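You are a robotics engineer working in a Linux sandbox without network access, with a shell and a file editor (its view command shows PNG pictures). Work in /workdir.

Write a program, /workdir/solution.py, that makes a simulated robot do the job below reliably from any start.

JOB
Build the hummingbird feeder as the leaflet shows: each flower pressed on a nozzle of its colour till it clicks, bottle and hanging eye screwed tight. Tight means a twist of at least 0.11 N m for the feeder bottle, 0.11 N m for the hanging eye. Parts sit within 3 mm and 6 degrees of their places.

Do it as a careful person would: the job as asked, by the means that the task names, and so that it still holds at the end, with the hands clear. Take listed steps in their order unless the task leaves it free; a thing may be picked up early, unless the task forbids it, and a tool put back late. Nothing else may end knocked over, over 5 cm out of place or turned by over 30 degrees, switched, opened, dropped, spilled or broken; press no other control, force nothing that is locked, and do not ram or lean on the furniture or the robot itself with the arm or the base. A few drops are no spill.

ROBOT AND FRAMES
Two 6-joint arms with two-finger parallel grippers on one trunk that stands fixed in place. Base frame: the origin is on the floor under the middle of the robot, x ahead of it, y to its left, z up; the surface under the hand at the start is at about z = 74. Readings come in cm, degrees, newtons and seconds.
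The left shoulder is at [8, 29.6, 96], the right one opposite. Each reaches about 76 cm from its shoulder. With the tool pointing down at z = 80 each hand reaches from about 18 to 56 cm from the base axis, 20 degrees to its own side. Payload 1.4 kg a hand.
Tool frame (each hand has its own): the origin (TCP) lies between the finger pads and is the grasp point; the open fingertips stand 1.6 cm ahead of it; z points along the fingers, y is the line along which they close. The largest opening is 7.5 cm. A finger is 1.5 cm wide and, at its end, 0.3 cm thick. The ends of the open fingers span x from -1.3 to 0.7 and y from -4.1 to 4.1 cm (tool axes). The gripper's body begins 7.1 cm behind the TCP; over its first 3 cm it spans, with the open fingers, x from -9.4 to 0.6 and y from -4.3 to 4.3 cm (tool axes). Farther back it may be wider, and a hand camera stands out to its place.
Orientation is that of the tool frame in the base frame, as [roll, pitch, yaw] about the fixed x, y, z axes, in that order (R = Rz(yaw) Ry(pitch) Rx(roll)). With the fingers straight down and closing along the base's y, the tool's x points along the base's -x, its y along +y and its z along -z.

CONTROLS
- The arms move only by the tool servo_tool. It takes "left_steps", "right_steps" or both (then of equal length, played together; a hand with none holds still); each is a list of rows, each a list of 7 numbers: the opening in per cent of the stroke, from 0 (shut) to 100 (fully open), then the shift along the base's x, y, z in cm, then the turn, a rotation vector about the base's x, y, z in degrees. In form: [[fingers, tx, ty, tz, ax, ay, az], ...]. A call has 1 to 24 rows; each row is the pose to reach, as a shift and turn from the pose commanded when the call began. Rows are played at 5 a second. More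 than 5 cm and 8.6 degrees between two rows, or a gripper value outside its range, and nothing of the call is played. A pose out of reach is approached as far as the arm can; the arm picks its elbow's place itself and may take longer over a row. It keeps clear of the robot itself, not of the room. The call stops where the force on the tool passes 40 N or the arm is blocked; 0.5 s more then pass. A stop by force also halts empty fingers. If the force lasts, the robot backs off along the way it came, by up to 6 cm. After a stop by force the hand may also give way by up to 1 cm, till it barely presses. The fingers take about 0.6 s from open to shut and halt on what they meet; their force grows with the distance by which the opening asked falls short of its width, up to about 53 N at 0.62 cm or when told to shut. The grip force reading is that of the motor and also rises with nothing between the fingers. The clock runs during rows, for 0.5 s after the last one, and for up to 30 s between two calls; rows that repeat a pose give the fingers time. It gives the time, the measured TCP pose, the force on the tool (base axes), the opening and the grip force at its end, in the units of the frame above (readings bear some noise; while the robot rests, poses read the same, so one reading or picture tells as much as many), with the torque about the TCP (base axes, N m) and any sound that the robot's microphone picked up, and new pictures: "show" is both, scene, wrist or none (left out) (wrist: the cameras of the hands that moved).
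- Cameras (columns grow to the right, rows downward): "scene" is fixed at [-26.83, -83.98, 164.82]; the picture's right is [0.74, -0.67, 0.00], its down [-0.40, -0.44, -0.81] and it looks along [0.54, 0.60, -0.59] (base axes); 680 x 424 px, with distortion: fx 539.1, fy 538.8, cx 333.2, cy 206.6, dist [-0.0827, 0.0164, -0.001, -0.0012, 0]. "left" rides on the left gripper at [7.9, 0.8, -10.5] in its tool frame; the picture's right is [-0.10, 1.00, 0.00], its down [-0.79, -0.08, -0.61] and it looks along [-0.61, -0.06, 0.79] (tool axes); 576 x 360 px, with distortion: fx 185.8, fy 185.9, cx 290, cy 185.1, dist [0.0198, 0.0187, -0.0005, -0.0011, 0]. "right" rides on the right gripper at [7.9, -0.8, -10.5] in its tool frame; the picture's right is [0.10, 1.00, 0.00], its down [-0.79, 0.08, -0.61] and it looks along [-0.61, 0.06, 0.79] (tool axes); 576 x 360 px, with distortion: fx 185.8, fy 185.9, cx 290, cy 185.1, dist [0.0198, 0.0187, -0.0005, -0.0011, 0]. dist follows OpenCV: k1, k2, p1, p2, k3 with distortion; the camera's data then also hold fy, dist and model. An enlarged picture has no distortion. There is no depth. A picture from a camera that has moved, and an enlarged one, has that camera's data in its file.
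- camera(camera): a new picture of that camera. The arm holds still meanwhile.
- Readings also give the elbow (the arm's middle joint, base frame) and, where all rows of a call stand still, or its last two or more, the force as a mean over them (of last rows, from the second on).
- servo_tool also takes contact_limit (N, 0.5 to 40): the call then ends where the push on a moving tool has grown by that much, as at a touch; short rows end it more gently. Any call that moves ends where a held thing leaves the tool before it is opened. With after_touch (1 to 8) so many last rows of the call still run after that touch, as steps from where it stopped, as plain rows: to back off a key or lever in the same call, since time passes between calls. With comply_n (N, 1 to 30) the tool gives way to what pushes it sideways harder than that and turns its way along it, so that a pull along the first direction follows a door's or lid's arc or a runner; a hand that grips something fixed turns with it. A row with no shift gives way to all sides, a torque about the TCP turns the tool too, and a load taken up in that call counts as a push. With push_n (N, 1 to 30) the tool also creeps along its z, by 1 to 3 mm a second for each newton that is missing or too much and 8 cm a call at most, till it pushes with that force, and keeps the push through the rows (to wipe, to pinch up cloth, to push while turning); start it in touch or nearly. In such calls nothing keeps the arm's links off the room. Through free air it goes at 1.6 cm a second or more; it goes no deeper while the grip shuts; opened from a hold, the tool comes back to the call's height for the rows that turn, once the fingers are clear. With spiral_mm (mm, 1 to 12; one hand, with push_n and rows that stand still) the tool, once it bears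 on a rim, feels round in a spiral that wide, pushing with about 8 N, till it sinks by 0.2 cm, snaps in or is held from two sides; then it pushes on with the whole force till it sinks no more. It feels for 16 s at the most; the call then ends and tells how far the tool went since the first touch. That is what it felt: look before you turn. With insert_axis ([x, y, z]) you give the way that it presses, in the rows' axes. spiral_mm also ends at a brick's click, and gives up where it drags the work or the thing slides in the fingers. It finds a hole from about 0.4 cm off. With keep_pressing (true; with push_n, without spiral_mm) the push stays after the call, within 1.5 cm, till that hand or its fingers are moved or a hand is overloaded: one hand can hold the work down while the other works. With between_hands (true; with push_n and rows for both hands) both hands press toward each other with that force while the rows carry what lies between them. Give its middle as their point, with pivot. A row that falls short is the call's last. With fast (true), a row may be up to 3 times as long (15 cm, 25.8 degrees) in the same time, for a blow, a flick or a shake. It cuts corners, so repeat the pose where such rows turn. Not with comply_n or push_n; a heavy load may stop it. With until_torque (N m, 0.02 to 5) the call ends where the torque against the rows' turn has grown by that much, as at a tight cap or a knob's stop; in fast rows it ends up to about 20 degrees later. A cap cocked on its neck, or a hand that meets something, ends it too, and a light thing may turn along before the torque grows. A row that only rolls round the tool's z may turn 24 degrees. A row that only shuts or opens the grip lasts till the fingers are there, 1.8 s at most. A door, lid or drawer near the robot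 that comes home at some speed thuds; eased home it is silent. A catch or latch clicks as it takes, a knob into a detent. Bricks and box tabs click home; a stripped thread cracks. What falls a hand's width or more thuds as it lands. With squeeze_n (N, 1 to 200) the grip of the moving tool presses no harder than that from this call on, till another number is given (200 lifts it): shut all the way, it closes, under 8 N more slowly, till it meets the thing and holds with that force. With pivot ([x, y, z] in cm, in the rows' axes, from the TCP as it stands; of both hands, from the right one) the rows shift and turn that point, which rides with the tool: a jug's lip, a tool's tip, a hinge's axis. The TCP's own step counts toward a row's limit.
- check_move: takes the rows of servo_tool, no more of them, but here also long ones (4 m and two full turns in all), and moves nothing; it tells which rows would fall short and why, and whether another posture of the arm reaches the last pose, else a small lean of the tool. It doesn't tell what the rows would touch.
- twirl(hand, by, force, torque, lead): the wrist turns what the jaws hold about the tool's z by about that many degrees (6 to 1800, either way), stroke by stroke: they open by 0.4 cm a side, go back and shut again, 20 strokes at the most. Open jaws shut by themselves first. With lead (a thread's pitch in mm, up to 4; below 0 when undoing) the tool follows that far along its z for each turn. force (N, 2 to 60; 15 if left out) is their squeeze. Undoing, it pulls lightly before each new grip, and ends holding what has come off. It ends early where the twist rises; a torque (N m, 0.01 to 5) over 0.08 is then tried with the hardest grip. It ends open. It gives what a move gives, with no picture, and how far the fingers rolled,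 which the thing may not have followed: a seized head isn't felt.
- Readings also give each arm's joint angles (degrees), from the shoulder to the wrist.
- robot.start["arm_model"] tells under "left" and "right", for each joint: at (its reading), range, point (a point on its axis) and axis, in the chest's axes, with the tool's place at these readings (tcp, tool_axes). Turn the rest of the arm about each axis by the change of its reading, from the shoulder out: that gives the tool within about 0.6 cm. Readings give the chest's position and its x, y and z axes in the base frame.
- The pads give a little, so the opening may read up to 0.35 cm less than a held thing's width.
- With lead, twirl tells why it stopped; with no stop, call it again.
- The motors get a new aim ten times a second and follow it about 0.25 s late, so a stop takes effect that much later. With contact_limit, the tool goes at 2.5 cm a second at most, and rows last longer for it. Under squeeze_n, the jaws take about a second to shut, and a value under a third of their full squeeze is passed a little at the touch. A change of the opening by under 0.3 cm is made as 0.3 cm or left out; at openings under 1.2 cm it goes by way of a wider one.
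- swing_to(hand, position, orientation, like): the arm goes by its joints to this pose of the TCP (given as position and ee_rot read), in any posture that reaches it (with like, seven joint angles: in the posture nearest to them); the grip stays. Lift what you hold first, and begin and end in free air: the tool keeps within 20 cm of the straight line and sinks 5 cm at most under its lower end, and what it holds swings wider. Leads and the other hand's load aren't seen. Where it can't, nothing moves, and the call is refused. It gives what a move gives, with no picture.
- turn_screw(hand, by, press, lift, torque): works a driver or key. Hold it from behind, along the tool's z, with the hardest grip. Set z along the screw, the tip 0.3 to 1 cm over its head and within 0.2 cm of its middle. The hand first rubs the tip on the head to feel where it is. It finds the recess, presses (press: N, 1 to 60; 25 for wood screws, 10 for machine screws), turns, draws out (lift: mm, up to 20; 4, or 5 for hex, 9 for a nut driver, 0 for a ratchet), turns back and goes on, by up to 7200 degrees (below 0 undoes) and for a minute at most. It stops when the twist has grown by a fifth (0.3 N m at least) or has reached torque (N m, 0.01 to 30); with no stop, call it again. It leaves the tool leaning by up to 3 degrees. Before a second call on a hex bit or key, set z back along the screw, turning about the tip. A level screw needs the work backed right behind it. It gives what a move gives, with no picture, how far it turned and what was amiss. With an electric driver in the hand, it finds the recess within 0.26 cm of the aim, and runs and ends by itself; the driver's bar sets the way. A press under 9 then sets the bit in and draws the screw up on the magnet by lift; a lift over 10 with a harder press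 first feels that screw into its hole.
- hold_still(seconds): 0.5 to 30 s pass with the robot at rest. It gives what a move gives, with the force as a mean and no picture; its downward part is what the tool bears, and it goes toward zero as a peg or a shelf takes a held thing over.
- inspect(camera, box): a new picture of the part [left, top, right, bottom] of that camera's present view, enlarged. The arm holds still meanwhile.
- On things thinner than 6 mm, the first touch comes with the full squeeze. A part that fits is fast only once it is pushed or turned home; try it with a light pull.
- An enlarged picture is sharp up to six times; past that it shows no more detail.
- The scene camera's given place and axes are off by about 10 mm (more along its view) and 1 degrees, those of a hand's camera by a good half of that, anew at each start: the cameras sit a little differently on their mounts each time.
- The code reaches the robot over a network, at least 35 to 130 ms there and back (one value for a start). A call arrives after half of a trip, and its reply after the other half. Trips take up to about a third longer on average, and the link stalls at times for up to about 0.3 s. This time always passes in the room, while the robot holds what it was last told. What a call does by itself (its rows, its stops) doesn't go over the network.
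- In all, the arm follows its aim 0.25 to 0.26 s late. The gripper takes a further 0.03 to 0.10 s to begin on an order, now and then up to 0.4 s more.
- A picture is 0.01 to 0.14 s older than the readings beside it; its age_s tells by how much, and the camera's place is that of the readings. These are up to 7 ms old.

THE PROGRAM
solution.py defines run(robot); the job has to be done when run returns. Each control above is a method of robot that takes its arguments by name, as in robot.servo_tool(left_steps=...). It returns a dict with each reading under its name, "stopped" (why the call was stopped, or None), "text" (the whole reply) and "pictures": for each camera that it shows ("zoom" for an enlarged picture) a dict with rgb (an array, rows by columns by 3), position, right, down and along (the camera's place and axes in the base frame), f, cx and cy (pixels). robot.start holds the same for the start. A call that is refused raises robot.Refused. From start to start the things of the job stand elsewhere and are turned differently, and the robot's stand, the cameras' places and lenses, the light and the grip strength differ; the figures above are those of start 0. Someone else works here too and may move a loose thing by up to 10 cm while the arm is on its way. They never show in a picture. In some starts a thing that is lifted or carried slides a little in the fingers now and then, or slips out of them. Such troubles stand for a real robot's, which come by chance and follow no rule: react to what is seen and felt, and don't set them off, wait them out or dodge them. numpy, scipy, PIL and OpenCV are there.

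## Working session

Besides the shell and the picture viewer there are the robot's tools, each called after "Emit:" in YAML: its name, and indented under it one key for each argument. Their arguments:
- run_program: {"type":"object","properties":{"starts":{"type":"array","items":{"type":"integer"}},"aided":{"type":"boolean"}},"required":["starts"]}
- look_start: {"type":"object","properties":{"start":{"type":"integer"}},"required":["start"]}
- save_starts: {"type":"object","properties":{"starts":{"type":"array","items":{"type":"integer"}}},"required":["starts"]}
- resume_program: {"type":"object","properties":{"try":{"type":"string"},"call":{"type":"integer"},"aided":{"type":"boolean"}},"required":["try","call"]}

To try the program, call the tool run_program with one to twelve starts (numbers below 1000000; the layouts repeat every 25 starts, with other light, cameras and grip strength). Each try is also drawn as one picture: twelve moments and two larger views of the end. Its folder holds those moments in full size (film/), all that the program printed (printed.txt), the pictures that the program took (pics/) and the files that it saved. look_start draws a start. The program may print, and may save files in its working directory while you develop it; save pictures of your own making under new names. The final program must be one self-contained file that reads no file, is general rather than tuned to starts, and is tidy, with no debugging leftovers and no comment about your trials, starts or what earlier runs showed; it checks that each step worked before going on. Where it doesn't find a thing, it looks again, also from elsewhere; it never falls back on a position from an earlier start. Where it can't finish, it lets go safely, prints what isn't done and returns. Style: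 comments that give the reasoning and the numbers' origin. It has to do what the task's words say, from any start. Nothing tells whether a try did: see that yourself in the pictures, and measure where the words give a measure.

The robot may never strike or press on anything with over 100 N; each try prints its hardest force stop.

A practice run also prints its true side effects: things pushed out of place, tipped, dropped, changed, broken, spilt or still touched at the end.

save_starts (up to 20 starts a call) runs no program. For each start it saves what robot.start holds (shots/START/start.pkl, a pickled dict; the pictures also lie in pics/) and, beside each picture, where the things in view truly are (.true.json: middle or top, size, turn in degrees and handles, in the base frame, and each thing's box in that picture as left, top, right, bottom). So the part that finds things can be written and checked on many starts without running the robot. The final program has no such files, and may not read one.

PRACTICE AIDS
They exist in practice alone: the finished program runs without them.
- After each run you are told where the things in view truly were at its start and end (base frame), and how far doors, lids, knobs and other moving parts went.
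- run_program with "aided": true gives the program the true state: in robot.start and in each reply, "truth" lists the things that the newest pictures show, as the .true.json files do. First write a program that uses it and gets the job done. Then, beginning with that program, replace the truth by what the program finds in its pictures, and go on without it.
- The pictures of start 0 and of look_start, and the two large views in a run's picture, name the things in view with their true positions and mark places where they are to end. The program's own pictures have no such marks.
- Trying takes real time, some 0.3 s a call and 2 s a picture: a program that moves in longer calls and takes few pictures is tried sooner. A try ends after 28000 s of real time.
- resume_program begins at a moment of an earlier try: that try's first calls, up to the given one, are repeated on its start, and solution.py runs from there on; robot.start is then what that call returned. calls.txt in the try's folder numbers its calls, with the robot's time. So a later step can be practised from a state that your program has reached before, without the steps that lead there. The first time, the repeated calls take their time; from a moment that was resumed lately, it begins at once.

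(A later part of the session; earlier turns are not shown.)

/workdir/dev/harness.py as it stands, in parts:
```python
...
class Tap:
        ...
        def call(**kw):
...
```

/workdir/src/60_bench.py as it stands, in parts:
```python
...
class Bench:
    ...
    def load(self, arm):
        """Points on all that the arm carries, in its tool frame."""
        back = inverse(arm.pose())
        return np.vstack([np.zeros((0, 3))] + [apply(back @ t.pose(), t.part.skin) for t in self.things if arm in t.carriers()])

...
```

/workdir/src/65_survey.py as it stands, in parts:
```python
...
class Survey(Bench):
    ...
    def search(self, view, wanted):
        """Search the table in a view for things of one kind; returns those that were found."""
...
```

Emit:
run_program:
  starts: [75,77,79,80,82,83]
  aided: true

```text
start 75: the program ran to its end; ended at 679 s after 493 calls; force stops 0; side effects: none; picture: runs/030_start75/film.png
truly, at the start (base frame, cm): feeder basin middle [38.7, 4.9, 76.7], turned 156.0 degrees; feeder cover middle [63.2, 15.6, 74.9], turned -13.0 degrees; rain hood middle [45.3, -20.0, 75.7], turned -130.0 degrees; ant cup middle [36.1, -39.9, 75.0], turned -93.0 degrees; yellow feeder flower middle [45.0, 56.8, 75.0], turned -57.0 degrees; white feeder flower middle [45.2, 45.6, 75.0], turned -168.0 degrees; yellow feeder flower middle [38.5, 47.5, 75.0], turned 39.0 degrees; white feeder flower middle [44.2, 38.9, 75.0], turned -29.0 degrees; yellow feeder flower middle [58.6, 44.0, 75.0], turned 159.0 degrees; white feeder flower middle [76.9, 33.6, 75.0], turned -88.0 degrees; feeder bottle middle [64.3, -22.4, 76.8], turned 136.0 degrees; hanging eye middle [59.1, -10.8, 74.9], turned -77.0 degrees
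truly, at the end (base frame, cm): feeder basin middle [31.8, -7.4, 76.7], turned 128.0 degrees; feeder cover middle [31.7, -7.4, 77.5], turned -49.0 degrees; rain hood middle [45.3, -20.0, 75.7], turned -130.0 degrees; ant cup middle [36.1, -39.9, 75.0], turned -93.0 degrees; white feeder flower middle [75.9, 33.6, 75.2], turned -84.0 degrees; feeder bottle middle [64.3, -22.4, 76.8], turned 136.0 degrees; clay plant pot middle [87.0, 52.0, 81.0], turned -90.0 degrees; leaflet middle [84.9, 1.2, 87.3], turned -92.0 degrees; corner post middle [40.3, -84.4, 80.3], turned 0.0 degrees; corner post middle [45.5, -84.4, 80.3], turned -90.0 degrees
END left: ['white flower 3', 'bottle', 'hood', 'ant cup', 'hanging eye'] calls 493 clock 678.8
stat {'route': [49.0, 3.0], 'servo_tool': [263.0, 700.0], 'inspect': [153.0, 183.0], 'fit': [1702.0, 93.0], 'camera': [77.0, 64.0]} real 1088

start 77: the program ran to its end; ended at 206 s after 121 calls; force stops 0; side effects: none; picture: runs/030_start77/film.png
truly, at the start (base frame, cm): feeder basin middle [43.0, -6.8, 76.7], turned 4.0 degrees; feeder cover middle [41.7, 10.9, 74.9], turned 177.0 degrees; rain hood middle [74.2, -31.1, 75.7], turned 179.0 degrees; ant cup middle [38.2, -21.2, 75.0], turned -99.0 degrees; yellow feeder flower middle [50.8, 22.7, 75.0], turned 18.0 degrees; white feeder flower middle [68.2, 5.8, 75.0], turned -26.0 degrees; yellow feeder flower middle [54.4, 28.6, 75.0], turned -79.0 degrees; white feeder flower middle [73.0, 27.0, 75.0], turned 163.0 degrees; yellow feeder flower middle [75.5, 4.5, 75.0], turned -94.0 degrees; white feeder flower middle [42.0, 30.0, 75.0], turned -72.0 degrees; feeder bottle middle [55.7, -24.4, 76.8], turned -29.0 degrees; hanging eye middle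 [58.9, -5.2, 74.9], turned 68.0 degrees; table football ball middle [55.7, -38.2, 76.3], turned 45.0 degrees; small wooden dish middle [55.7, -38.7, 75.4], turned -124.0 degrees
truly, at the end (base frame, cm): feeder basin middle [32.0, -7.9, 76.7], turned 19.0 degrees; feeder cover middle [38.6, 0.9, 76.4], turned 163.0 degrees; rain hood middle [74.2, -31.1, 75.7], turned 179.0 degrees; ant cup middle [38.2, -21.2, 75.0], turned -99.0 degrees; yellow feeder flower middle [50.8, 22.7, 75.0], turned 18.0 degrees; white feeder flower middle [68.2, 5.8, 75.0], turned -26.0 degrees; yellow feeder flower middle [54.4, 28.6, 75.0], turned -79.0 degrees; white feeder flower middle [73.0, 27.0, 75.0], turned 163.0 degrees; yellow feeder flower middle [75.5, 4.5, 75.0], turned -94.0 degrees; white feeder flower middle [42.0, 30.0, 75.0], turned -72.0 degrees; feeder bottle middle [55.7, -24.4, 76.8], turned -29.0 degrees; hanging eye middle [58.9, -5.2, 74.9], turned 68.0 degrees; table football ball middle [55.7, -38.2, 76.3], turned 45.0 degrees; small wooden dish middle [55.7, -38.7, 75.4], turned -124.0 degrees
END left: ['cover', 'yellow flower 1', 'yellow flower 2', 'yellow flower 3', 'white flower 1', 'white flower 2', 'white flower 3', 'bottle', 'hood', 'ant cup', 'hanging eye'] calls 121 clock 204.8
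stat {'route': [33.0, 1.0], 'servo_tool': [62.0, 186.0], 'inspect': [25.0, 32.0], 'fit': [507.0, 25.0], 'camera': [34.0, 39.0]} real 297

start 79: the program ran to its end; ended at 1589 s after 1149 calls; force stops 0; side effects: none; picture: runs/030_start79/film.png
truly, at the start (base frame, cm): feeder basin middle [51.1, -4.9, 76.7], turned -92.0 degrees; feeder cover middle [45.2, 17.5, 74.9], turned -79.0 degrees; rain hood middle [53.6, -23.8, 75.7], turned 177.0 degrees; ant cup middle [30.3, -45.2, 75.0], turned 130.0 degrees; yellow feeder flower middle [38.7, 4.5, 75.0], turned 105.0 degrees; white feeder flower middle [54.0, 43.7, 75.0], turned -56.0 degrees; yellow feeder flower middle [68.9, 37.1, 75.0], turned 170.0 degrees; white feeder flower middle [63.4, 7.7, 75.0], turned -9.0 degrees; yellow feeder flower middle [56.6, 26.1, 75.0], turned -1.0 degrees; white feeder flower middle [62.2, 13.0, 75.0], turned 3.0 degrees; feeder bottle middle [30.0, -3.3, 76.8], turned -94.0 degrees; hanging eye middle [44.1, -45.9, 74.9], turned 167.0 degrees
truly, at the end (base frame, cm): feeder basin middle [43.4, -46.2, 82.2], turned -173.0 degrees; feeder cover middle [43.2, -45.4, 81.9], turned -170.0 degrees; rain hood middle [39.1, -32.9, 79.4], turned 19.0 degrees; yellow feeder flower middle [39.0, -45.7, 84.4], turned 6.0 degrees; white feeder flower middle [43.0, -43.9, 86.6], turned 22.0 degrees; feeder bottle middle [40.4, -36.8, 80.1], turned 16.0 degrees; hanging eye middle [37.3, -27.4, 78.1], turned -161.0 degrees
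END left: ['hanging eye'] calls 1149 clock 1589.2
stat {'route': [118.0, 6.0], 'servo_tool': [478.0, 1536.0], 'inspect': [539.0, 701.0], 'fit': [12467.0, 501.0], 'camera': [132.0, 99.0]} real 2923

start 80: the program ran to its end; ended at 1176 s after 1049 calls; force stops 0; side effects: none; picture: runs/030_start80/film.png
truly, at the start (base frame, cm): feeder basin middle [61.2, -4.2, 76.7], turned 86.0 degrees; feeder cover middle [53.9, 34.1, 74.9], turned 80.0 degrees; rain hood middle [59.6, -23.8, 75.7], turned -88.0 degrees; ant cup middle [30.5, -40.2, 75.0], turned -118.0 degrees; yellow feeder flower middle [35.4, 11.4, 75.0], turned -21.0 degrees; white feeder flower middle [29.3, 40.2, 75.0], turned -134.0 degrees; yellow feeder flower middle [37.5, 34.5, 75.0], turned 133.0 degrees; white feeder flower middle [49.5, 52.0, 75.0], turned -120.0 degrees; yellow feeder flower middle [48.8, 21.1, 75.0], turned -90.0 degrees; white feeder flower middle [64.2, 17.9, 75.0], turned -41.0 degrees; feeder bottle middle [43.0, 7.3, 76.8], turned 145.0 degrees; hanging eye middle [45.3, -11.4, 74.9], turned 129.0 degrees; table football ball middle [54.6, -37.1, 76.3], turned 80.0 degrees; small wooden dish middle [54.9, -37.5, 75.4], turned -88.0 degrees
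truly, at the end (base frame, cm): feeder basin middle [30.5, -8.0, 76.7], turned -91.0 degrees; feeder cover middle [30.5, -8.0, 77.5], turned -58.0 degrees; rain hood middle [59.6, -23.8, 75.7], turned -88.0 degrees; white feeder flower middle [27.9, -3.8, 78.0], turned -54.0 degrees; yellow feeder flower middle [32.8, -3.6, 78.0], turned -42.0 degrees; hanging eye middle [45.3, -11.4, 74.9], turned 129.0 degrees
END left: ['bottle', 'hood', 'ant cup', 'hanging eye'] calls 1049 clock 1175.5
stat {'route': [114.0, 4.0], 'servo_tool': [393.0, 1225.0], 'inspect': [540.0, 516.0], 'fit': [4119.0, 207.0], 'camera': [116.0, 89.0]} real 2131

start 82: the program ran to its end; ended at 370 s after 264 calls; force stops 0; side effects: none; picture: runs/030_start82/film.png
truly, at the start (base frame, cm): feeder basin middle [46.3, -11.7, 76.7], turned 175.0 degrees; feeder cover middle [39.0, 10.6, 74.9], turned -145.0 degrees; rain hood middle [68.1, -31.3, 75.7], turned 6.0 degrees; ant cup middle [52.1, -49.5, 75.0], turned 6.0 degrees; yellow feeder flower middle [58.2, 17.6, 75.0], turned 16.0 degrees; white feeder flower middle [53.0, 4.4, 75.0], turned -59.0 degrees; yellow feeder flower middle [66.0, -3.7, 75.0], turned 115.0 degrees; white feeder flower middle [50.4, 25.5, 75.0], turned 174.0 degrees; yellow feeder flower middle [71.7, 1.5, 75.0], turned 171.0 degrees; white feeder flower middle [49.1, 33.1, 75.0], turned -163.0 degrees; feeder bottle middle [45.6, -37.8, 76.8], turned -160.0 degrees; hanging eye middle [65.6, -20.0, 74.9], turned -110.0 degrees
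truly, at the end (base frame, cm): feeder basin middle [30.8, -7.8, 76.7], turned -170.0 degrees; feeder cover middle [30.8, -7.8, 77.5], turned -176.0 degrees; rain hood middle [68.1, -31.3, 75.7], turned 6.0 degrees; ant cup middle [52.1, -49.5, 75.0], turned 6.0 degrees; yellow feeder flower middle [32.9, -3.4, 78.0], turned 52.0 degrees; white feeder flower middle [53.0, 4.4, 75.0], turned -59.0 degrees; yellow feeder flower middle [33.5, -11.8, 78.0], turned 125.0 degrees; white feeder flower middle [50.4, 25.5, 75.0], turned 174.0 degrees; yellow feeder flower middle [70.6, 1.7, 75.2], turned 169.0 degrees; white feeder flower middle [49.1, 33.1, 75.0], turned -163.0 degrees; feeder bottle middle [45.6, -37.8, 76.8], turned -160.0 degrees; hanging eye middle [65.6, -20.0, 74.9], turned -110.0 degrees; leaflet middle [88.2, -4.3, 87.3], turned -94.0 degrees; clay plant pot middle [92.0, 32.0, 81.0], turned -90.0 degrees
END left: ['yellow flower 3', 'white flower 1', 'white flower 2', 'white flower 3', 'bottle', 'hood', 'ant cup', 'hanging eye'] calls 264 clock 368.9
stat {'route': [42.0, 2.0], 'servo_tool': [130.0, 365.0], 'inspect': [87.0, 101.0], 'fit': [842.0, 37.0], 'camera': [47.0, 43.0]} real 572

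start 83: the program ran to its end; ended at 1110 s after 778 calls; force stops 0; side effects: none; picture: runs/030_start83/film.png
truly, at the start (base frame, cm): feeder basin middle [60.8, -3.9, 76.7], turned -176.0 degrees; feeder cover middle [54.4, 16.6, 74.9], turned 69.0 degrees; rain hood middle [58.7, -23.7, 75.7], turned -90.0 degrees; ant cup middle [29.8, -33.6, 75.0], turned 44.0 degrees; yellow feeder flower middle [68.9, 8.9, 75.0], turned -8.0 degrees; white feeder flower middle [32.4, 31.2, 75.0], turned 135.0 degrees; yellow feeder flower middle [23.5, 31.1, 75.0], turned 162.0 degrees; white feeder flower middle [48.1, 47.3, 75.0], turned -146.0 degrees; yellow feeder flower middle [41.8, 5.3, 75.0], turned 110.0 degrees; white feeder flower middle [52.1, 38.1, 75.0], turned 31.0 degrees; feeder bottle middle [41.9, -7.1, 76.8], turned -52.0 degrees; hanging eye middle [39.6, -45.7, 74.9], turned -89.0 degrees; table football ball middle [50.7, -43.7, 76.3], turned 100.0 degrees; small wooden dish middle [51.1, -44.0, 75.4], turned -68.0 degrees
truly, at the end (base frame, cm): feeder basin middle [30.3, -8.3, 76.7], turned 94.0 degrees; feeder cover middle [30.3, -8.3, 77.5], turned -145.0 degrees; rain hood middle [30.3, -8.4, 90.5], turned 0.0 degrees; ant cup middle [30.3, -8.3, 93.2], turned -117.0 degrees; yellow feeder flower middle [29.8, -3.4, 78.0], turned -98.0 degrees; white feeder flower middle [34.3, -5.5, 78.0], turned -23.0 degrees; yellow feeder flower middle [34.7, -10.4, 78.0], turned -75.0 degrees; white feeder flower middle [30.7, -13.2, 78.0], turned 56.0 degrees; yellow feeder flower middle [26.2, -11.1, 78.0], turned -14.0 degrees; white feeder flower middle [25.8, -6.2, 78.0], turned -166.0 degrees; feeder bottle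 middle [30.3, -8.3, 86.7], turned 53.0 degrees; hanging eye middle [30.3, -8.3, 96.2], turned 109.0 degrees; table football ball middle [50.7, -43.7, 76.3], turned 100.0 degrees; small wooden dish middle [51.1, -44.0, 75.4], turned -68.0 degrees
END left: [] calls 778 clock 1109.9
stat {'route': [60.0, 5.0], 'servo_tool': [523.0, 2100.0], 'inspect': [164.0, 158.0], 'fit': [967.0, 58.0], 'camera': [91.0, 78.0]} real 2436
```

```bash
cd /workdir; dev/sm 030_start77 "STEP basin" 170 | head -50; echo; dev/sm 030_start82 "STEP yellow flower 3" 200| head -40
```

```text
STEP basin call 29 clock 47.4
  [29] pick right basin slant0 tilt0 at[41 -7 79]
  [42] close_on right basin slant0 tilt0 at[41 -7 79] gap 3.31
  [46] carry right  q[ 42  31 105  39   4   1] tilt0 slid[ 0.09 -0.02  0.05 -0.09 -0.01 -0.  ]
  [53] set_down right  
STEP cover call 53 clock 85.5
  [53] pick left cover slant-0 tilt0 at[40 11 76]
  [64] close_on left cover slant-0 tilt0 at[40 10 76] gap 4.49
   [67] servo_tool stopped in row 8 (left hand): the held thing left the tool; the commanded pose is now the measured one {}
cover: the left hand was stopped: stopped in row 8 (left hand): the held thing left the tool; the commanded pose is now the measured one
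  [67] recover 
  [70] pick right cover slant0 tilt0 at[37  0 76]
cover: the cover is not where it was
  [76] recover 
  [77] pick right cover slant0 tilt0 at[37  1 76]
cover: the cover is not where it was
  [80] recover 
  [83] pick right cover slant0 tilt0 at[37  1 76]
cover: the cover is not where it was
  [87] recover 
  [90] pick left cover slant0 tilt0 at[37  1 76]
cover: the cover is not where it was
  [96] recover 
  [99] pick right cover slant0 tilt0 at[37  0 76]
cover: the cover is not where it was
  [105] recover 
  [106] pick left cover slant0 tilt0 at[37  1 76]
cover: the cover is not where it was
  [113] recover 
  [116] pick left cover slant-0 tilt0 at[37  0 76]
cover: the cover is not where it was
END left: ['cover', 'yellow flower 1', 'yellow flower 2', 'yellow flower 3', 'white flower 1', 'white flower 2', 'white flower 3', 'bottle', 'hood', 'ant cup', 'hanging e
stat {'route': [33.0, 1.0], 'servo_tool': [62.0, 186.0], 'inspect': [25.0, 32.0], 'fit': [507.0, 25.0], 'camera': [34.0, 39.0]} real 297

STEP yellow flower 3 call 175 clock 256.0
  [175] fetch yellow flower 
  [175] draw left yellow flower  
yellow flower 3: the yellow flower is not where it was
  [189] recover 
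  [205] fetch yellow flower 
  [205] draw left yellow flower  
yellow flower 3: the yellow flower is not where it was
  [208] recover 
  [209] fetch yellow flower 
  [209] pick left yellow flower slant52 tilt52 at[68  2 76]
yellow flower 3: the yellow flower is not where it was
  [213] recover 
  [228] fetch yellow flower 
  [228] draw left yellow flower  
yellow flower 3: the yellow flower is not where it was
  [231] recover 
  [232] fetch yellow flower 
  [232] draw left yellow flower  
yellow flower 3: the yellow flower is not where it was
  [236] recover 
  [251] fetch yellow flower 
  [251] draw left yellow flower  
yellow flower 3: the yellow flower is not where it was
  [254] recover 
  [255] fetch yellow flower 
  [255] draw left yellow flower  
yellow flower 3: the yellow flower is not where it was
  [258] recover 
  [259] fetch yellow flower 
  [259] pick left yellow flower slant52 tilt52 at[68  2 76]
yellow flower 3: the yellow flower is not where it was
END left: ['yellow flower 3', 'white flower 1', 'white flower 2', 'white flower 3', 'bottle', 'hood', 'ant cup', 'hanging eye'] calls 264 clock 368.9
stat {'route': [42.0, 2.0], 'servo_tool': [130.0, 365.0], 'inspect': [87.0, 101.0], 'fit': [842.0, 37.0], 'camera': [47.0, 43.0]} real 572
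```

```bash
cd /workdir; for s in 75 79 80 83; do echo == $s; dev/sm 030_start$s STEP 170 | grep -v "^  *\[\|^    [a-z]\|^stat" | uniq -c | cut -c5-150; done
```

```text
== 75
  1 STEP finding the parts call 0 clock 0
  1 STEP basin call 29 clock 57.5
  1 basin: the fingers met something beside the basin
  1 STEP cover call 69 clock 110.3
  1   cover turned 101
  1 STEP yellow flower 1 call 104 clock 156.9
  1 STEP yellow flower 2 call 151 clock 218.7
  1 STEP yellow flower 3 call 251 clock 337.4
  1 yellow flower 3: the yellow flower does not sit in the left hand as it did
  1 STEP white flower 1 call 308 clock 413.6
  1 STEP white flower 2 call 339 clock 457.0
  1 STEP white flower 3 call 393 clock 530.5
  8 white flower 3: the white flower is not where it was
  1 END left: ['white flower 3', 'bottle', 'hood', 'ant cup', 'hanging eye'] calls 493 clock 678.8
== 79
  1 STEP finding the parts call 0 clock 0
  1 STEP basin call 29 clock 52.6
  1 basin: the basin is not where it was
  1 STEP cover call 79 clock 123.5
  1 STEP yellow flower 1 call 154 clock 209.1
  1 STEP yellow flower 2 call 189 clock 247.4
  1 STEP yellow flower 3 call 222 clock 290.5
  1 STEP white flower 1 call 287 clock 380.9
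  1 STEP white flower 2 call 315 clock 420.6
  1 STEP white flower 3 call 374 clock 496.7
  1 STEP bottle call 422 clock 561.3
  1 STEP hood call 526 clock 740.0
  1 STEP ant cup call 559 clock 779.5
  1 STEP hanging eye call 589 clock 816.9
  1 hanging eye: the feeder is not where it was
  1 hanging eye: the right hand did not get where it should
  1 hanging eye: the hanging eye did not stay where it was set down
  5 hanging eye: the right hand did not get where it should
  1 END left: ['hanging eye'] calls 1149 clock 1589.2
== 80
  1 STEP finding the parts call 0 clock 0
  1 STEP basin call 29 clock 84.0
  1 STEP cover call 53 clock 123.8
  1 cover: the fingers met something beside the cover
  1 STEP yellow flower 1 call 107 clock 195.9
  1 STEP yellow flower 2 call 141 clock 240.0
  1 STEP yellow flower 3 call 176 clock 284.2
  1 STEP white flower 1 call 214 clock 339.1
  1 STEP white flower 2 call 242 clock 379.4
  1 STEP white flower 3 call 284 clock 443.2
  1 STEP bottle call 348 clock 529.9
  1 bottle: the bottle is not where it was
  1 bottle: the feeder is not where it was
  6 bottle: the right hand did not get where it should
  1 END left: ['bottle', 'hood', 'ant cup', 'hanging eye'] calls 1049 clock 1175.5
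== 83
  1 STEP finding the parts call 0 clock 0
  1 STEP basin call 29 clock 49.5
  1 STEP cover call 73 clock 117.3
  1   cover turned 164
  1 STEP yellow flower 1 call 167 clock 233.7
  1 STEP yellow flower 2 call 222 clock 301.0
  1 STEP yellow flower 3 call 259 clock 345.2
  1 STEP white flower 1 call 315 clock 422.4
  1 STEP white flower 2 call 340 clock 454.3
  1 STEP white flower 3 call 371 clock 496.8
  1 STEP bottle call 404 clock 544.6
  1 STEP hood call 503 clock 717.4
  1 STEP ant cup call 548 clock 771.4
  1 STEP hanging eye call 599 clock 830.3
  1 hanging eye: the right hand did not get where it should
  1 hanging eye: the fingers met something beside the hanging eye
  1 END left: [] calls 778 clock 1109.9
```

```bash
cd /workdir; cut -c1-175 runs/030_start79/log.txt | sed -n '/STEP hanging eye/,/did not get where/p' | grep -v "fit.*\(flower\|cover\)" | tail -52; dev/ov 030_start79 4 390 607-640
```

```text
   [633] r n3 at[28.73 -9.64 95.42] off[-0.12 -0.5  -0.77] F[1.0, -1.6, -2.7] T[-0.07, 0.05, 0.04] g2.44  
   [634] r n4 at[28.77 -9.55 95.59] off[-0.14 -0.46 -0.76] F[-0.2, -2.0, -0.9] T[-0.09, 0.07, 0.04] g2.44  
   [635] r n3 at[28.73 -9.54 95.59] off[-0.21 -0.46 -0.79] F[-1.5, -3.2, -2.2] T[-0.08, 0.06, 0.0] g2.44  
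   [636] r n3 at[29.04 -9.42 95.76] off[ 0.07 -0.32 -0.66] F[0.6, -2.3, -0.7] T[-0.11, 0.04, 0.03] g2.44  
      fit[637] right hanging eye n162 q0.59 s0.6 d[ 0.02  0.03  0.02 -0.    0.06  0.21] sd[0.06 0.06 0.05] -> [0.04 0.04 0.02]
      fit[638] right hood n120 q0.76 s3.7 d[-0.1  -0.16  0.33  0.02  0.36  0.01] sd[0.11 0.11 0.1 ] -> [0.03 0.03 0.03]
      fit[638] right bottle n12 q0.88 s0.4 d[-0.01 -0.02  0.01 -0.    0.01  0.  ] sd[0.07 0.07 0.06] -> [0.05 0.06 0.06]
      fit[638] right ant cup n55 q0.76 s2.3 d[-0.08 -0.03  0.11  0.03  0.    0.  ] sd[0.06 0.07 0.05] -> [0.05 0.06 0.02]
      fit[638] right hanging eye n40 q0.71 s0.4 d[ 0.02  0.   -0.01  0.03 -0.04  0.01] sd[0.06 0.06 0.04] -> [0.05 0.06 0.03]
      fit[639] scene basin n206 q0.05 s0.5 d[-0.02  0.03 -0.02 -0.08  0.01 -0.  ] sd[0.06 0.25 0.21] -> [0.06 0.22 0.2 ]
      fit[639] scene hood n156 q0.63 s5.3 d[-0.17  0.46 -0.14 -0.08 -0.06 -0.07] sd[0.05 0.25 0.17] -> [0.02 0.2  0.14]
      fit[639] scene bottle n100 q0.19 s1.2 d[-0.04 -0.09  0.04 -0.08  0.12  0.  ] sd[0.04 0.25 0.18] -> [0.03 0.22 0.18]
      fit[639] scene ant cup n91 q0.34 s0.9 d[-0.03  0.05 -0.05 -0.03  0.   -0.  ] sd[0.04 0.24 0.16] -> [0.03 0.24 0.15]
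      fit[639] scene hanging eye n34 q0.16 s0.2 d[-0.01 -0.01 -0.01 -0.   -0.   -0.01] sd[0.07 0.25 0.15] -> [0.05 0.25 0.14]
   [640] r n3 at[28.72 -9.68 95.32] off[-0.17 -0.5  -1.15] F[1.2, -0.8, -3.4] T[-0.06, 0.04, 0.06] g2.44  
   [641] r n3 at[28.68 -9.51 95.6 ] off[-0.22 -0.37 -0.86] F[-0.6, -1.9, -2.9] T[-0.09, 0.09, 0.05] g2.44  
   [642] r n3 at[28.73 -9.58 95.75] off[-0.2  -0.41 -0.71] F[-0.6, -1.7, -2.8] T[0.0, 0.03, 0.06] g2.44  
   [643] r n3 at[28.82 -9.54 95.85] off[-0.13 -0.39 -0.64] F[-0.6, -2.5, -2.0] T[-0.07, 0.08, 0.08] g2.44  
      fit[644] right hanging eye n165 q0.63 s0.5 d[0.01 0.02 0.01 0.02 0.09 0.19] sd[0.06 0.06 0.05] -> [0.04 0.04 0.02]
      fit[645] right hood n123 q0.59 s3.2 d[ 0.02 -0.18  0.23 -0.37  0.34 -0.  ] sd[0.11 0.11 0.1 ] -> [0.07 0.04 0.04]
      fit[645] right bottle n17 q0.16 s0.7 d[-0.04  0.02  0.02  0.08  0.03  0.  ] sd[0.09 0.07 0.06] -> [0.08 0.06 0.06]
      fit[645] right ant cup n55 q0.75 s4.8 d[-0.26 -0.09  0.24  0.19  0.23  0.01] sd[0.08 0.07 0.06] -> [0.06 0.06 0.02]
      fit[645] right hanging eye n40 q0.71 s0.3 d[ 0.01  0.   -0.01  0.03 -0.03  0.01] sd[0.06 0.06 0.04] -> [0.05 0.05 0.03]
      fit[646] scene basin n208 q0.04 s0.3 d[-0.01 -0.02  0.01 -0.02 -0.01 -0.  ] sd[0.06 0.25 0.21] -> [0.05 0.22 0.2 ]
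      fit[646] scene hood n158 q0.14 s0.8 d[-0.01  0.08 -0.03 -0.07  0.03 -0.01] sd[0.04 0.24 0.17] -> [0.03 0.22 0.15]
      fit[646] scene bottle n86 q0.13 s0.2 d[-0.01  0.02 -0.    0.02  0.02 -0.  ] sd[0.04 0.25 0.18] -> [0.03 0.23 0.18]
      fit[646] scene ant cup n94 q0.31 s0.8 d[-0.02  0.04  0.   -0.05 -0.03 -0.01] sd[0.04 0.24 0.16] -> [0.02 0.24 0.15]
      fit[646] scene hanging eye n39 q0.12 s0.1 d[-0.    0.    0.    0.01 -0.02  0.01] sd[0.07 0.25 0.15] -> [0.05 0.25 0.14]
   [647] r n3 at[28.79 -9.6  95.71] off[-0.13 -0.37 -0.89] F[0.2, -2.2, -4.2] T[-0.11, 0.06, 0.08] g2.44  
   [648] r n3 at[28.87 -9.75 95.88] off[-0.05 -0.55 -0.67] F[-0.3, -1.7, -3.6] T[-0.04, 0.06, 0.03] g2.44  
   [649] r n3 at[28.88 -9.55 96.12] off[-0.03 -0.39 -0.46] F[-1.2, -2.6, -2.1] T[-0.09, 0.05, 0.03] g2.44  
      fit[650] right hanging eye n164 q0.63 s0.4 d[0.01 0.02 0.01 0.06 0.02 0.2 ] sd[0.06 0.06 0.05] -> [0.04 0.04 0.02]
      fit[651] right hood n123 q0.19 s2.8 d[ 0.09  0.08  0.22 -0.04  0.17  0.  ] sd[0.1  0.1  0.09] -> [0.05 0.05 0.04]
      fit[651] right bottle n16 q0.37 s0.5 d[-0.04  0.01  0.04  0.02  0.01  0.  ] sd[0.11 0.11 0.1 ] -> [0.08 0.1  0.08]
      fit[651] right ant cup n56 q0.30 s1.5 d[-0.07  0.02  0.12  0.01  0.01  0.01] sd[0.1  0.1  0.09] -> [0.07 0.07 0.03]
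      fit[651] right hanging eye n69 q0.60 s0.4 d[ 0.01  0.01 -0.01  0.08 -0.03  0.01] sd[0.06 0.06 0.04] -> [0.05 0.05 0.03]
      fit[652] scene basin n205 q0.05 s0.8 d[-0.03  0.03 -0.07 -0.1   0.08  0.  ] sd[0.06 0.25 0.21] -> [0.04 0.21 0.18]
      fit[652] scene hood n165 q0.06 s0.2 d[ 0.    0.02 -0.01  0.    0.01 -0.  ] sd[0.04 0.24 0.17] -> [0.03 0.22 0.15]
      fit[652] scene bottle n87 q0.11 s0.2 d[ 0.    0.02 -0.01  0.02 -0.02 -0.  ] sd[0.04 0.25 0.18] -> [0.03 0.23 0.18]
      fit[652] scene ant cup n127 q0.20 s1.3 d[-0.02  0.01 -0.06  0.   -0.    0.01] sd[0.04 0.24 0.16] -> [0.02 0.24 0.15]
      fit[652] scene hanging eye n29 q0.45 s2.5 d[-0.24 -0.06 -0.08 -0.08  0.03 -0.32] sd[0.1  0.26 0.17] -> [0.04 0.26 0.15]
hanging eye: the feeder is not where it was
  [652] recover 
   [653] r n2 at[28.75 -9.57 96.08] off[-0.   -0.3  -0.38] F[-0.9, -1.7, -2.8] T[-0.08, 0.04, 0.03] g2.44  
   [654] r n2 at[ 28.54 -10.04  95.99] off[-0.28 -0.13 -0.87] F[-0.6, 1.6, -8.1] T[0.01, -0.11, -0.02] g2.44  
      fit[655] right hanging eye n70 q0.56 s0.4 d[ 0.    0.01 -0.01  0.06 -0.01  0.  ] sd[0.06 0.06 0.04] -> [0.05 0.05 0.03]
      fit[656] scene dish n184 q0.22 s0.5 d[-0.07  0.02 -0.09 -0.02  0.04 -0.  ] sd[10.   10.    0.21] -> [0.07 0.11 0.19]
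      fit[657] scene hanging eye n0 q0.00 s0.0 d[0. 0. 0. 0. 0. 0.] sd[0.09 0.26 0.17] -> 0
      fit[658] scene hanging eye n52 q0.45 s0.8 d[-0.06 -0.01  0.01  0.08 -0.2  -0.25] sd[0.09 0.26 0.17] -> [0.02 0.25 0.14]
  [661] put_away right
   [662] r n24 at[ 42.4  -32.68  81.1 ] off[0.79 0.56 2.27] F[-5.1, 2.9, -0.3] T[-0.13, -0.08, 0.1] g2.42  
hanging eye: the right hand did not get where it should
18 
```

```bash
cd /workdir; cut -c1-160 runs/030_start79/log.txt | sed -n '/STEP hanging eye/,/\[633\]/p' | grep -v "fit" | tail -26
```

```text
   [592] r n3 at[ 44.4  -45.01  79.53] off[0.83 0.39 0.88] F[-0.2, 0.7, 1.8] T[0.03, 0.04, -0.05] g3.98  
   [594] r n5 at[ 44.05 -44.91  79.03] off[0.41 0.5  0.27] F[-1.1, 0.4, 1.1] T[0.05, -0.01, -0.03] g3.98  
   [595] r n5 at[ 44.1  -44.96  79.26] off[0.45 0.5  0.38] F[0.2, 0.9, 1.2] T[0.04, 0.01, -0.01] g3.98  
   [596] r n5 at[ 43.86 -46.16  76.16] off[0.48 0.38 0.47] F[0.8, 0.7, 1.5] T[0.07, 0.02, -0.06] g3.98  
   [597] r n3 at[ 43.82 -46.19  76.15] off[0.44 0.35 0.46] F[-3.2, 0.1, 2.7] T[0.11, -0.07, 0.0] g2.44 {'squeeze_n': 40} 
  [597] close_on right hanging eye slant69 tilt38 at[ 44 -46  76] gap 2.44
   [598] r n6 at[ 44.09 -44.76  79.06] off[-0.46 -0.22 -0.76] F[-0.2, -0.9, -2.0] T[-0.07, -0.03, 0.02] g2.44  
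   route [4.5 2.  2.  0. ] 0.3 (27, [[44, -43, 80], [45, -36, 84], [44, -29, 87], [42, -21, 91], [38, -14, 95], [32, -9, 98]])
   [601] r n28 at[29.94 -9.08 97.34] off[ 0.38 -0.4   0.07] F[2.7, 0.2, 1.6] T[-0.1, 0.05, 0.05] g2.44  
  [602] carry right  q[ 38 -33 153  -8   5   2] tilt69 slid[-0.12 -0.01  0.25  0.16 -0.92 -1.69]
   [605] r n3 at[29.68 -8.85 95.88] off[ 0.19 -0.16  0.26] F[0.8, 0.4, 1.9] T[-0.06, 0.06, 0.08] g2.44  
   [606] r n5 at[29.83 -8.89 96.27] off[ 0.27 -0.19  0.52] F[0.9, -2.1, 2.0] T[0.0, -0.03, 0.11] g2.44  
   [610] r n5 at[29.87 -8.78 96.16] off[ 0.37 -0.05  0.46] F[0.4, -1.6, 2.0] T[-0.06, 0.03, 0.03] g2.44  
   [611] r n5 at[29.71 -8.72 96.26] off[0.23 0.05 0.59] F[0.9, -1.9, 3.3] T[-0.04, 0.04, 0.06] g2.44  
   [612] r n5 at[29.69 -8.88 96.17] off[ 0.2  -0.07  0.53] F[0.6, -2.5, 3.1] T[-0.05, 0.02, 0.09] g2.44  
   [613] r n5 at[29.66 -8.95 96.04] off[ 0.15 -0.13  0.42] F[0.8, -1.6, 1.9] T[-0.04, 0.07, 0.05] g2.44  
  [616] align right    off[-0.01 -0.    0.59] err[ 0.22  0.08 -0.11] tilt1
   [617] r n6 at[29.77 -8.81 95.32] off[0.31 0.03 0.74] F[1.4, -1.1, 3.9] T[-0.18, 0.12, 0.01] g2.44  
   [618] r n3 at[29.83 -8.8  95.28] off[0.46 0.18 1.  ] F[-1.1, -1.4, 3.0] T[-0.12, -0.01, 0.0] g2.44  
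  [621] touch_on right    False off[ 0.22  0.25 -0.12] F[-1.1, -1.4, 3.0] err[ 0.23  0.16 -0.02] tilt0
   [622] r n4 at[29.27 -9.26 95.52] off[-0.26 -0.49 -1.44] F[1.5, -0.9, -5.6] T[0.08, -0.16, 0.04] g2.44  
   [626] r n3 at[28.79 -9.73 95.3 ] off[-0.03 -0.39 -0.08] F[0.4, -1.8, 1.3] T[-0.11, 0.03, 0.03] g2.44  
   [627] r n5 at[28.99 -9.64 95.33] off[ 0.11 -0.44 -0.32] F[-0.5, -2.6, 0.6] T[-0.09, 0.08, 0.02] g2.44  
   [628] r n4 at[28.88 -9.58 95.35] off[ 0.01 -0.49 -0.52] F[-0.6, -3.0, -0.9] T[-0.11, 0.02, 0.06] g2.44  
   [629] r n3 at[28.8  -9.49 95.43] off[-0.09 -0.45 -0.6 ] F[0.1, -2.2, -1.4] T[-0.05, 0.03, 0.03] g2.44  
   [633] r n3 at[28.73 -9.64 95.42] off[-0.12 -0.5  -0.77] F[1.0, -1.6, -2.7] T[-0.07, 0.05, 0.04] g2.44  
```

View /workdir/pics/a.png

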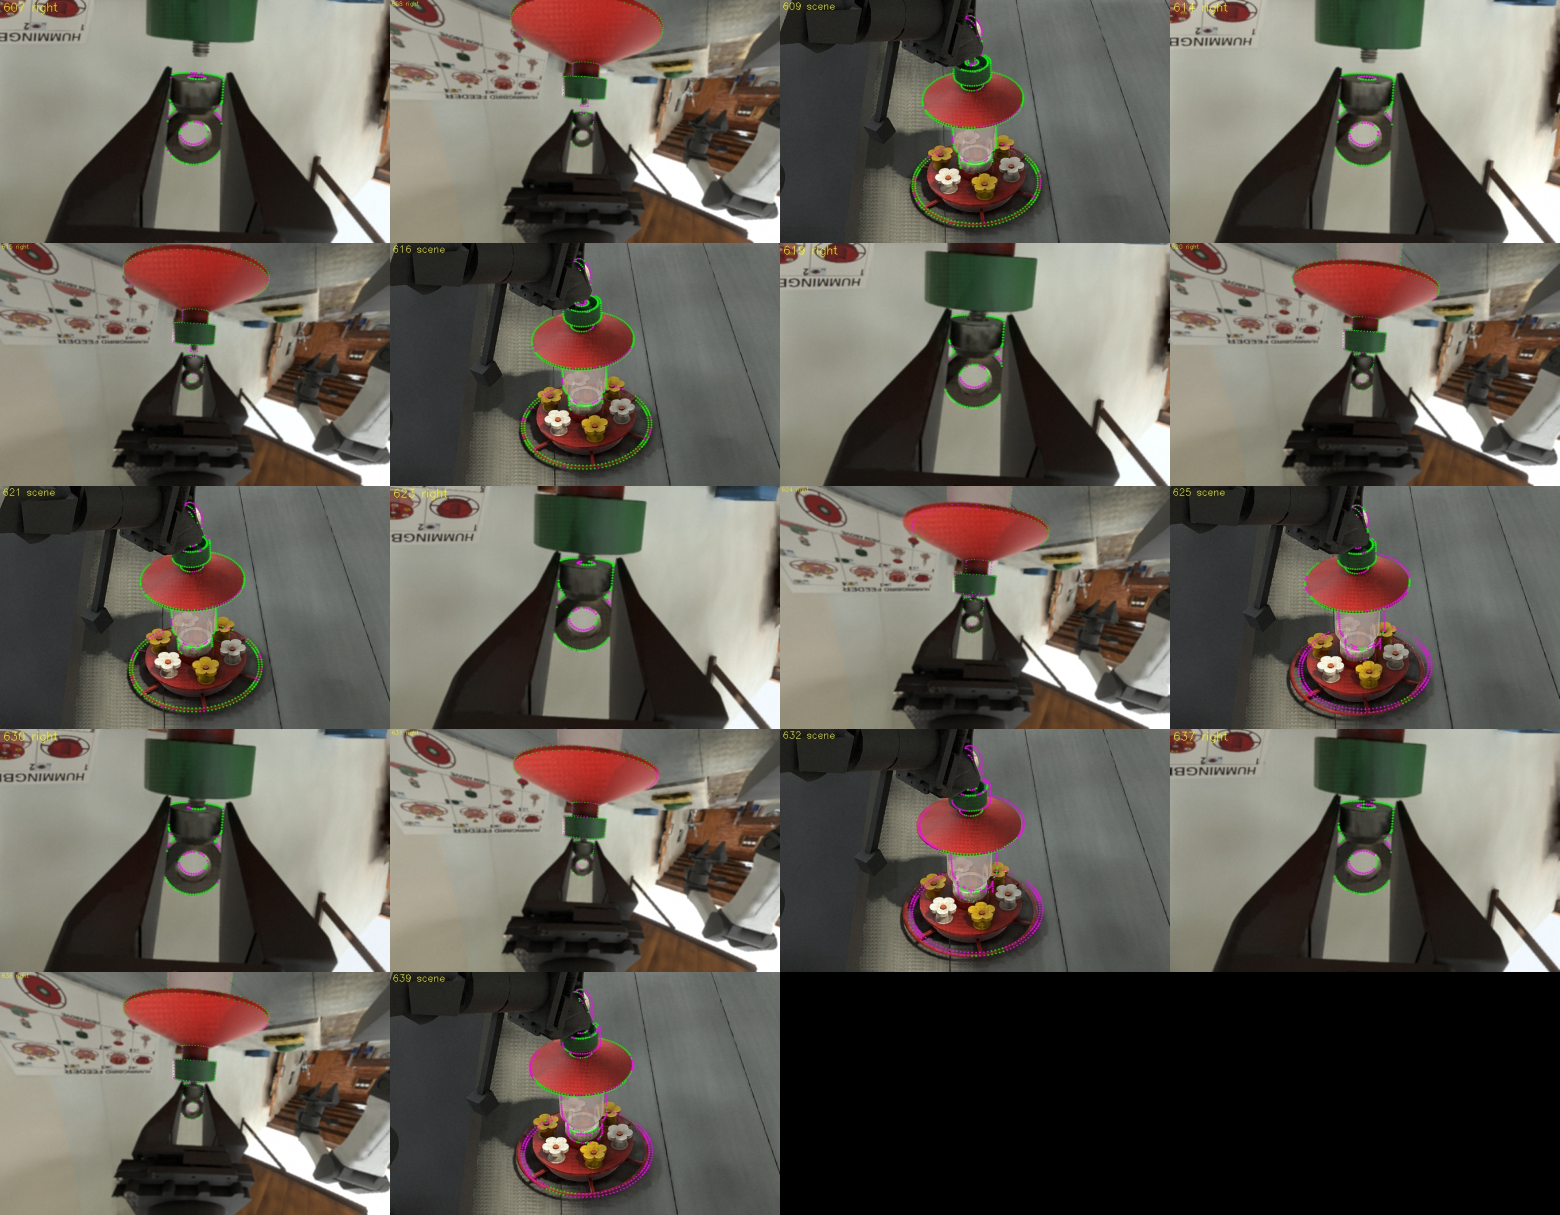

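```bash
cd /workdir; python3 - <<'E'
import json,glob
f=glob.glob('shots/0/pics/*scene*.true.json')+glob.glob('shots/0/*scene*.true.json')
d=json.load(open(f[0])); d=d if isinstance(d,list) else d.get('things',d)
for t in d:
    if 'yellow' not in t['name']: print(t['name'],t['size'],{k:v for k,v in t.items() if k not in('name','size','centre','box','yaw','tilt')})
E
grep -a "carry\|align\|_on " runs/030_start83/log.txt | tail -14 | cut -c1-170;  grep -a "carry\|align\|touch_on\|bottle:" runs/030_start80/log.txt | sed -n '/bottle: the bottle/,$p' | head -9| cut -c1-170
```

```text
feeder basin [17.3, 17.3, 5.4] {'foot_top_z': [74.0, 79.4]}
feeder cover [12.9, 12.9, 1.8] {'foot_top_z': [74.0, 75.8]}
rain hood [12.4, 12.4, 3.4] {'foot_top_z': [74.0, 77.4]}
ant cup [4.4, 4.4, 2.0] {'foot_top_z': [74.0, 76.0]}
white feeder flower [3.2, 3.0, 2.1] {'foot_top_z': [74.0, 76.1]}
white feeder flower [3.2, 3.0, 2.1] {'foot_top_z': [74.0, 76.1]}
white feeder flower [3.2, 3.0, 2.1] {'foot_top_z': [74.0, 76.1]}
feeder bottle [5.6, 5.6, 16.6] {'foot_top_z': [74.0, 79.6]}
hanging eye [2.6, 2.4, 4.0] {'foot_top_z': [73.2, 76.6]}
  [588] align right    off[-0.03 -0.07  3.54] err[-0.08 -0.21 -0.01] tilt1
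  [592] slip_on right    True off[-0.05 -0.09  0.06] F[-3.6, -4.5, 5.7] 
  [607] close_on right hanging eye slant-58 tilt49 at[ 40 -45  76] gap 2.23
  [612] carry right  q[ 71  25 102  75 -53  65] tilt57 slid[-0.02 -0.02  0.13 -0.74  0.98 -1.  ]
  [620] align right    off[ 0.01 -0.03  0.48] err[-0.16 -0.26 -0.12] tilt0
  [625] touch_on right    True off[-0.04 -0.05 -0.2 ] F[0.7, 1.1, 0.8] err[-0.19 -0.21 -0.2 ] tilt0
  [652] close_on right hanging eye slant-0 tilt0 at[30 -8 98] gap 0.78
  [664] close_on right hanging eye slant-0 tilt0 at[30 -8 98] gap 0.78
  [679] close_on right hanging eye slant-0 tilt0 at[30 -8 98] gap 0.78
  [693] close_on right hanging eye slant-0 tilt0 at[30 -8 98] gap 0.78
  [707] close_on right hanging eye slant-0 tilt0 at[30 -8 98] gap 0.78
  [732] close_on right hanging eye slant-0 tilt0 at[30 -8 98] gap 0.78
  [746] close_on right hanging eye slant-0 tilt0 at[31 -8 97] gap 0.78
  [762] close_on right hanging eye slant-0 tilt0 at[30 -8 97] gap 0.78
bottle: the bottle is not where it was
  [369] carry right  q[-28  56  86  79  42 -34] tilt59 slid[-0.06  0.01  0.11 -0.04  0.36 -0.06]
  [390] carry right  q[ 51  11 106  58  -2  98] tilt1 slid[-0.01  0.02  0.04 -0.51 -0.02 -0.  ]
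  [405] align right    off[-0.02 -0.07  0.54] err[-0.3   0.22 -0.24] tilt0
  [409] touch_on right    True off[-0.16  0.1  -0.27] F[0.7, 0.4, 2.1] err[-0.12  0.28 -0.35] tilt1
bottle: the feeder is not where it was
bottle: the right hand did not get where it should
bottle: the right hand did not get where it should
bottle: the right hand did not get where it should
```

```bash
cd /workdir; cat > dev/al <<'E'
#!/usr/bin/env python3
# al RUN...: alignment errors and in-hand slides by part
import sys,glob,re,numpy as np
np.set_printoptions(precision=2,suppress=True,linewidth=200)
R={};C={}
for r in sys.argv[1:]:
  for f in sorted(glob.glob(f'/workdir/runs/{r}*/log.txt')):
    step=''
    for l in open(f):
        if l.startswith('STEP'): step=re.sub(r'( \d)? call.*','',l[5:].strip())
        m=re.search(r'align.*off\[(.*?)\] err\[(.*?)\]',l)
        if m: R.setdefault(step,[]).append(np.r_[np.array(m[1].split(),float),np.array(m[2].split(),float)])
        m=re.search(r'carry.*slid\[(.*?)\]',l)
        if m: C.setdefault(step,[]).append(np.array(m[1].split(),float))
for k,v in R.items():
    v=np.array(v); t=np.hypot(*(v[:,:2]-v[:,3:5]).T); print(k,len(v),'err mean',v[:,3:].mean(0),'sd',v[:,3:].std(0),'true off',np.sort(t)[-4:],'slid',np.median(C[k],0)[:3])
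E
chmod +x dev/al; dev/al 030; dev/ov 030_start82 4 390 175-188 205-208
```

```text
cover 7 err mean [-0.03  0.07  0.02] sd [0.04 0.07 0.04] true off [0.13 0.21 0.22 0.33] slid [0.02 0.01 0.03]
yellow flower 15 err mean [-0.01 -0.02 -0.01] sd [0.07 0.1  0.05] true off [0.18 0.21 0.25 0.29] slid [0.01 0.01 0.01]
white flower 11 err mean [ 0.01 -0.01  0.07] sd [0.12 0.1  0.1 ] true off [0.18 0.18 0.21 0.24] slid [-0.02  0.01  0.01]
bottle 3 err mean [-0.04  0.04 -0.12] sd [0.19 0.13 0.08] true off [0.   0.15 0.4 ] slid [-0.03  0.01  0.08]
hood 2 err mean [-0.03 -0.11 -0.11] sd [0.02 0.04 0.03] true off [0.1  0.12] slid [-0.01  0.01  0.12]
ant cup 3 err mean [-0.04 -0.17 -0.06] sd [0.04 0.03 0.03] true off [0.1  0.15 0.15] slid [0.   0.   0.02]
hanging eye 2 err mean [ 0.03 -0.09 -0.11] sd [0.19 0.17 0.  ] true off [0.24 0.29] slid [-0.12 -0.01  0.25]
6 
```

View /workdir/pics/a.png

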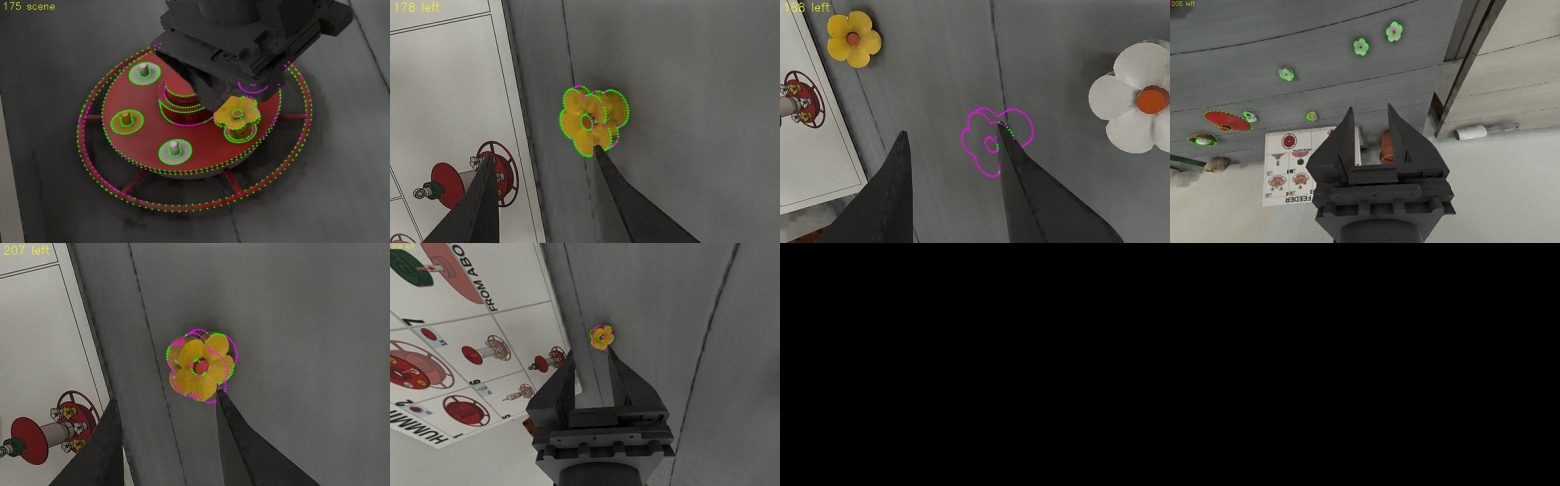

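```bash
cd /workdir; cut -c1-165 runs/030_start82/log.txt | sed -n '/STEP yellow flower 3/,/\[189\] recover/p' | tail -24; grep -a -A12 "\[205\] draw" runs/030_start82/log.txt | cut -c1-165 | head -8
```

```text
STEP yellow flower 3 call 175 clock 256.0
  [175] fetch yellow flower 
  [175] draw left yellow flower  
   route [4.5 2.  2.  0. ] 0.1 (15, [[35, -12, 83], [49, -11, 82], [63, -5, 82]])
   [177] l n28 at[69.06  2.47 79.53] off[ 0.19 -0.59  1.53] F[6.0, -3.1, 1.4] T[0.06, 0.11, -0.03] g4.15  
      fit[178] left yellow flower n158 q0.77 s1.6 d[-0.08  0.04 -0.31  0.2   0.47  0.01] sd[0.19 0.17 0.21] -> [0.06 0.03 0.06]
   [179] l n3 at[68.99  2.57 79.38] off[-0.07 -0.43  0.69] F[0.7, -0.5, 1.6] T[0.03, 0.06, -0.02] g0.0  
   [180] l n5 at[69.71  2.44 77.8 ] off[0.03 0.55 0.44] F[-8.0, 3.7, 3.1] T[0.01, 0.05, -0.06] g0.0  
   [181] l n7 at[70.14  2.12 78.53] off[0.47 0.24 1.39] F[-1.2, 0.3, 0.9] T[0.14, 0.08, 0.01] g0.0  
   [182] l n5 at[70.06  2.37 78.21] off[0.4  0.42 1.12] F[-8.9, 5.8, 2.0] T[0.04, 0.06, -0.02] g0.0  
   [183] l n5 at[69.91  2.39 78.01] off[0.27 0.44 0.9 ] F[-11.3, 5.1, 2.5] T[0.02, 0.02, -0.06] g0.0  
   [184] l n11 at[69.54  2.32 76.57] off[ 1.69 -0.35  3.9 ] F[-5.0, 1.7, 4.5] T[0.0, 0.08, -0.01] g0.0  
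   [185] l n20 at[58.12  6.84 74.78] off[ 0.33 -0.18  0.  ] F[5.0, -1.5, -2.2] T[0.03, 0.04, 0.04] g0.0  
   [186] l n5 at[58.38  6.62 77.8 ] off[ 0.37  0.16 -0.26] F[2.9, -1.0, -2.4] T[-0.04, -0.04, 0.02] g0.0  
   [187] l n3 at[58.4   6.63 77.81] off[ 0.28  0.22 -0.4 ] F[0.5, 0.7, 0.0] T[0.01, -0.01, 0.01] g4.0  
      fit[188] left yellow flower n131 q0.03 s1.3 d[-1.04  0.83 -0.    0.   -0.   -8.34] sd[1.03 1.05 0.14] -> [0.12 0.1  0.13]
      fit[189] left yellow flower n70 q0.14 s1.8 d[-1.8  -0.02 -0.03  0.01  0.02 -2.91] sd[1.03 1.05 0.14] -> [0.14 0.1  0.14]
yellow flower 3: the yellow flower is not where it was
  [189] recover 
  [205] draw left yellow flower  
   [206] l n15 at[67.58  2.6  79.59] off[-0.08  0.39  0.58] F[-7.9, 3.4, 0.6] T[0.01, 0.08, -0.03] g4.0  
      fit[207] left yellow flower n150 q0.25 s1.9 d[-0.22  0.03  0.01 -0.09 -0.07 -8.32] sd[0.19 0.19 0.14] -> [0.06 0.04 0.08]
      fit[208] left yellow flower n80 q0.37 s1.6 d[-0.14  0.02 -0.04 -0.01  0.02 -7.99] sd[0.19 0.19 0.14] -> [0.09 0.06 0.11]
yellow flower 3: the yellow flower is not where it was
  [208] recover 
      fit[209] left yellow flower n83 q0.49 s0.5 d[ 0.02  0.04 -0.07 -0.01  0.02 -2.41] sd[10.   10.01  0.14] -> [0.1  0.06 0.13]
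  [209] fetch yellow flower 
```

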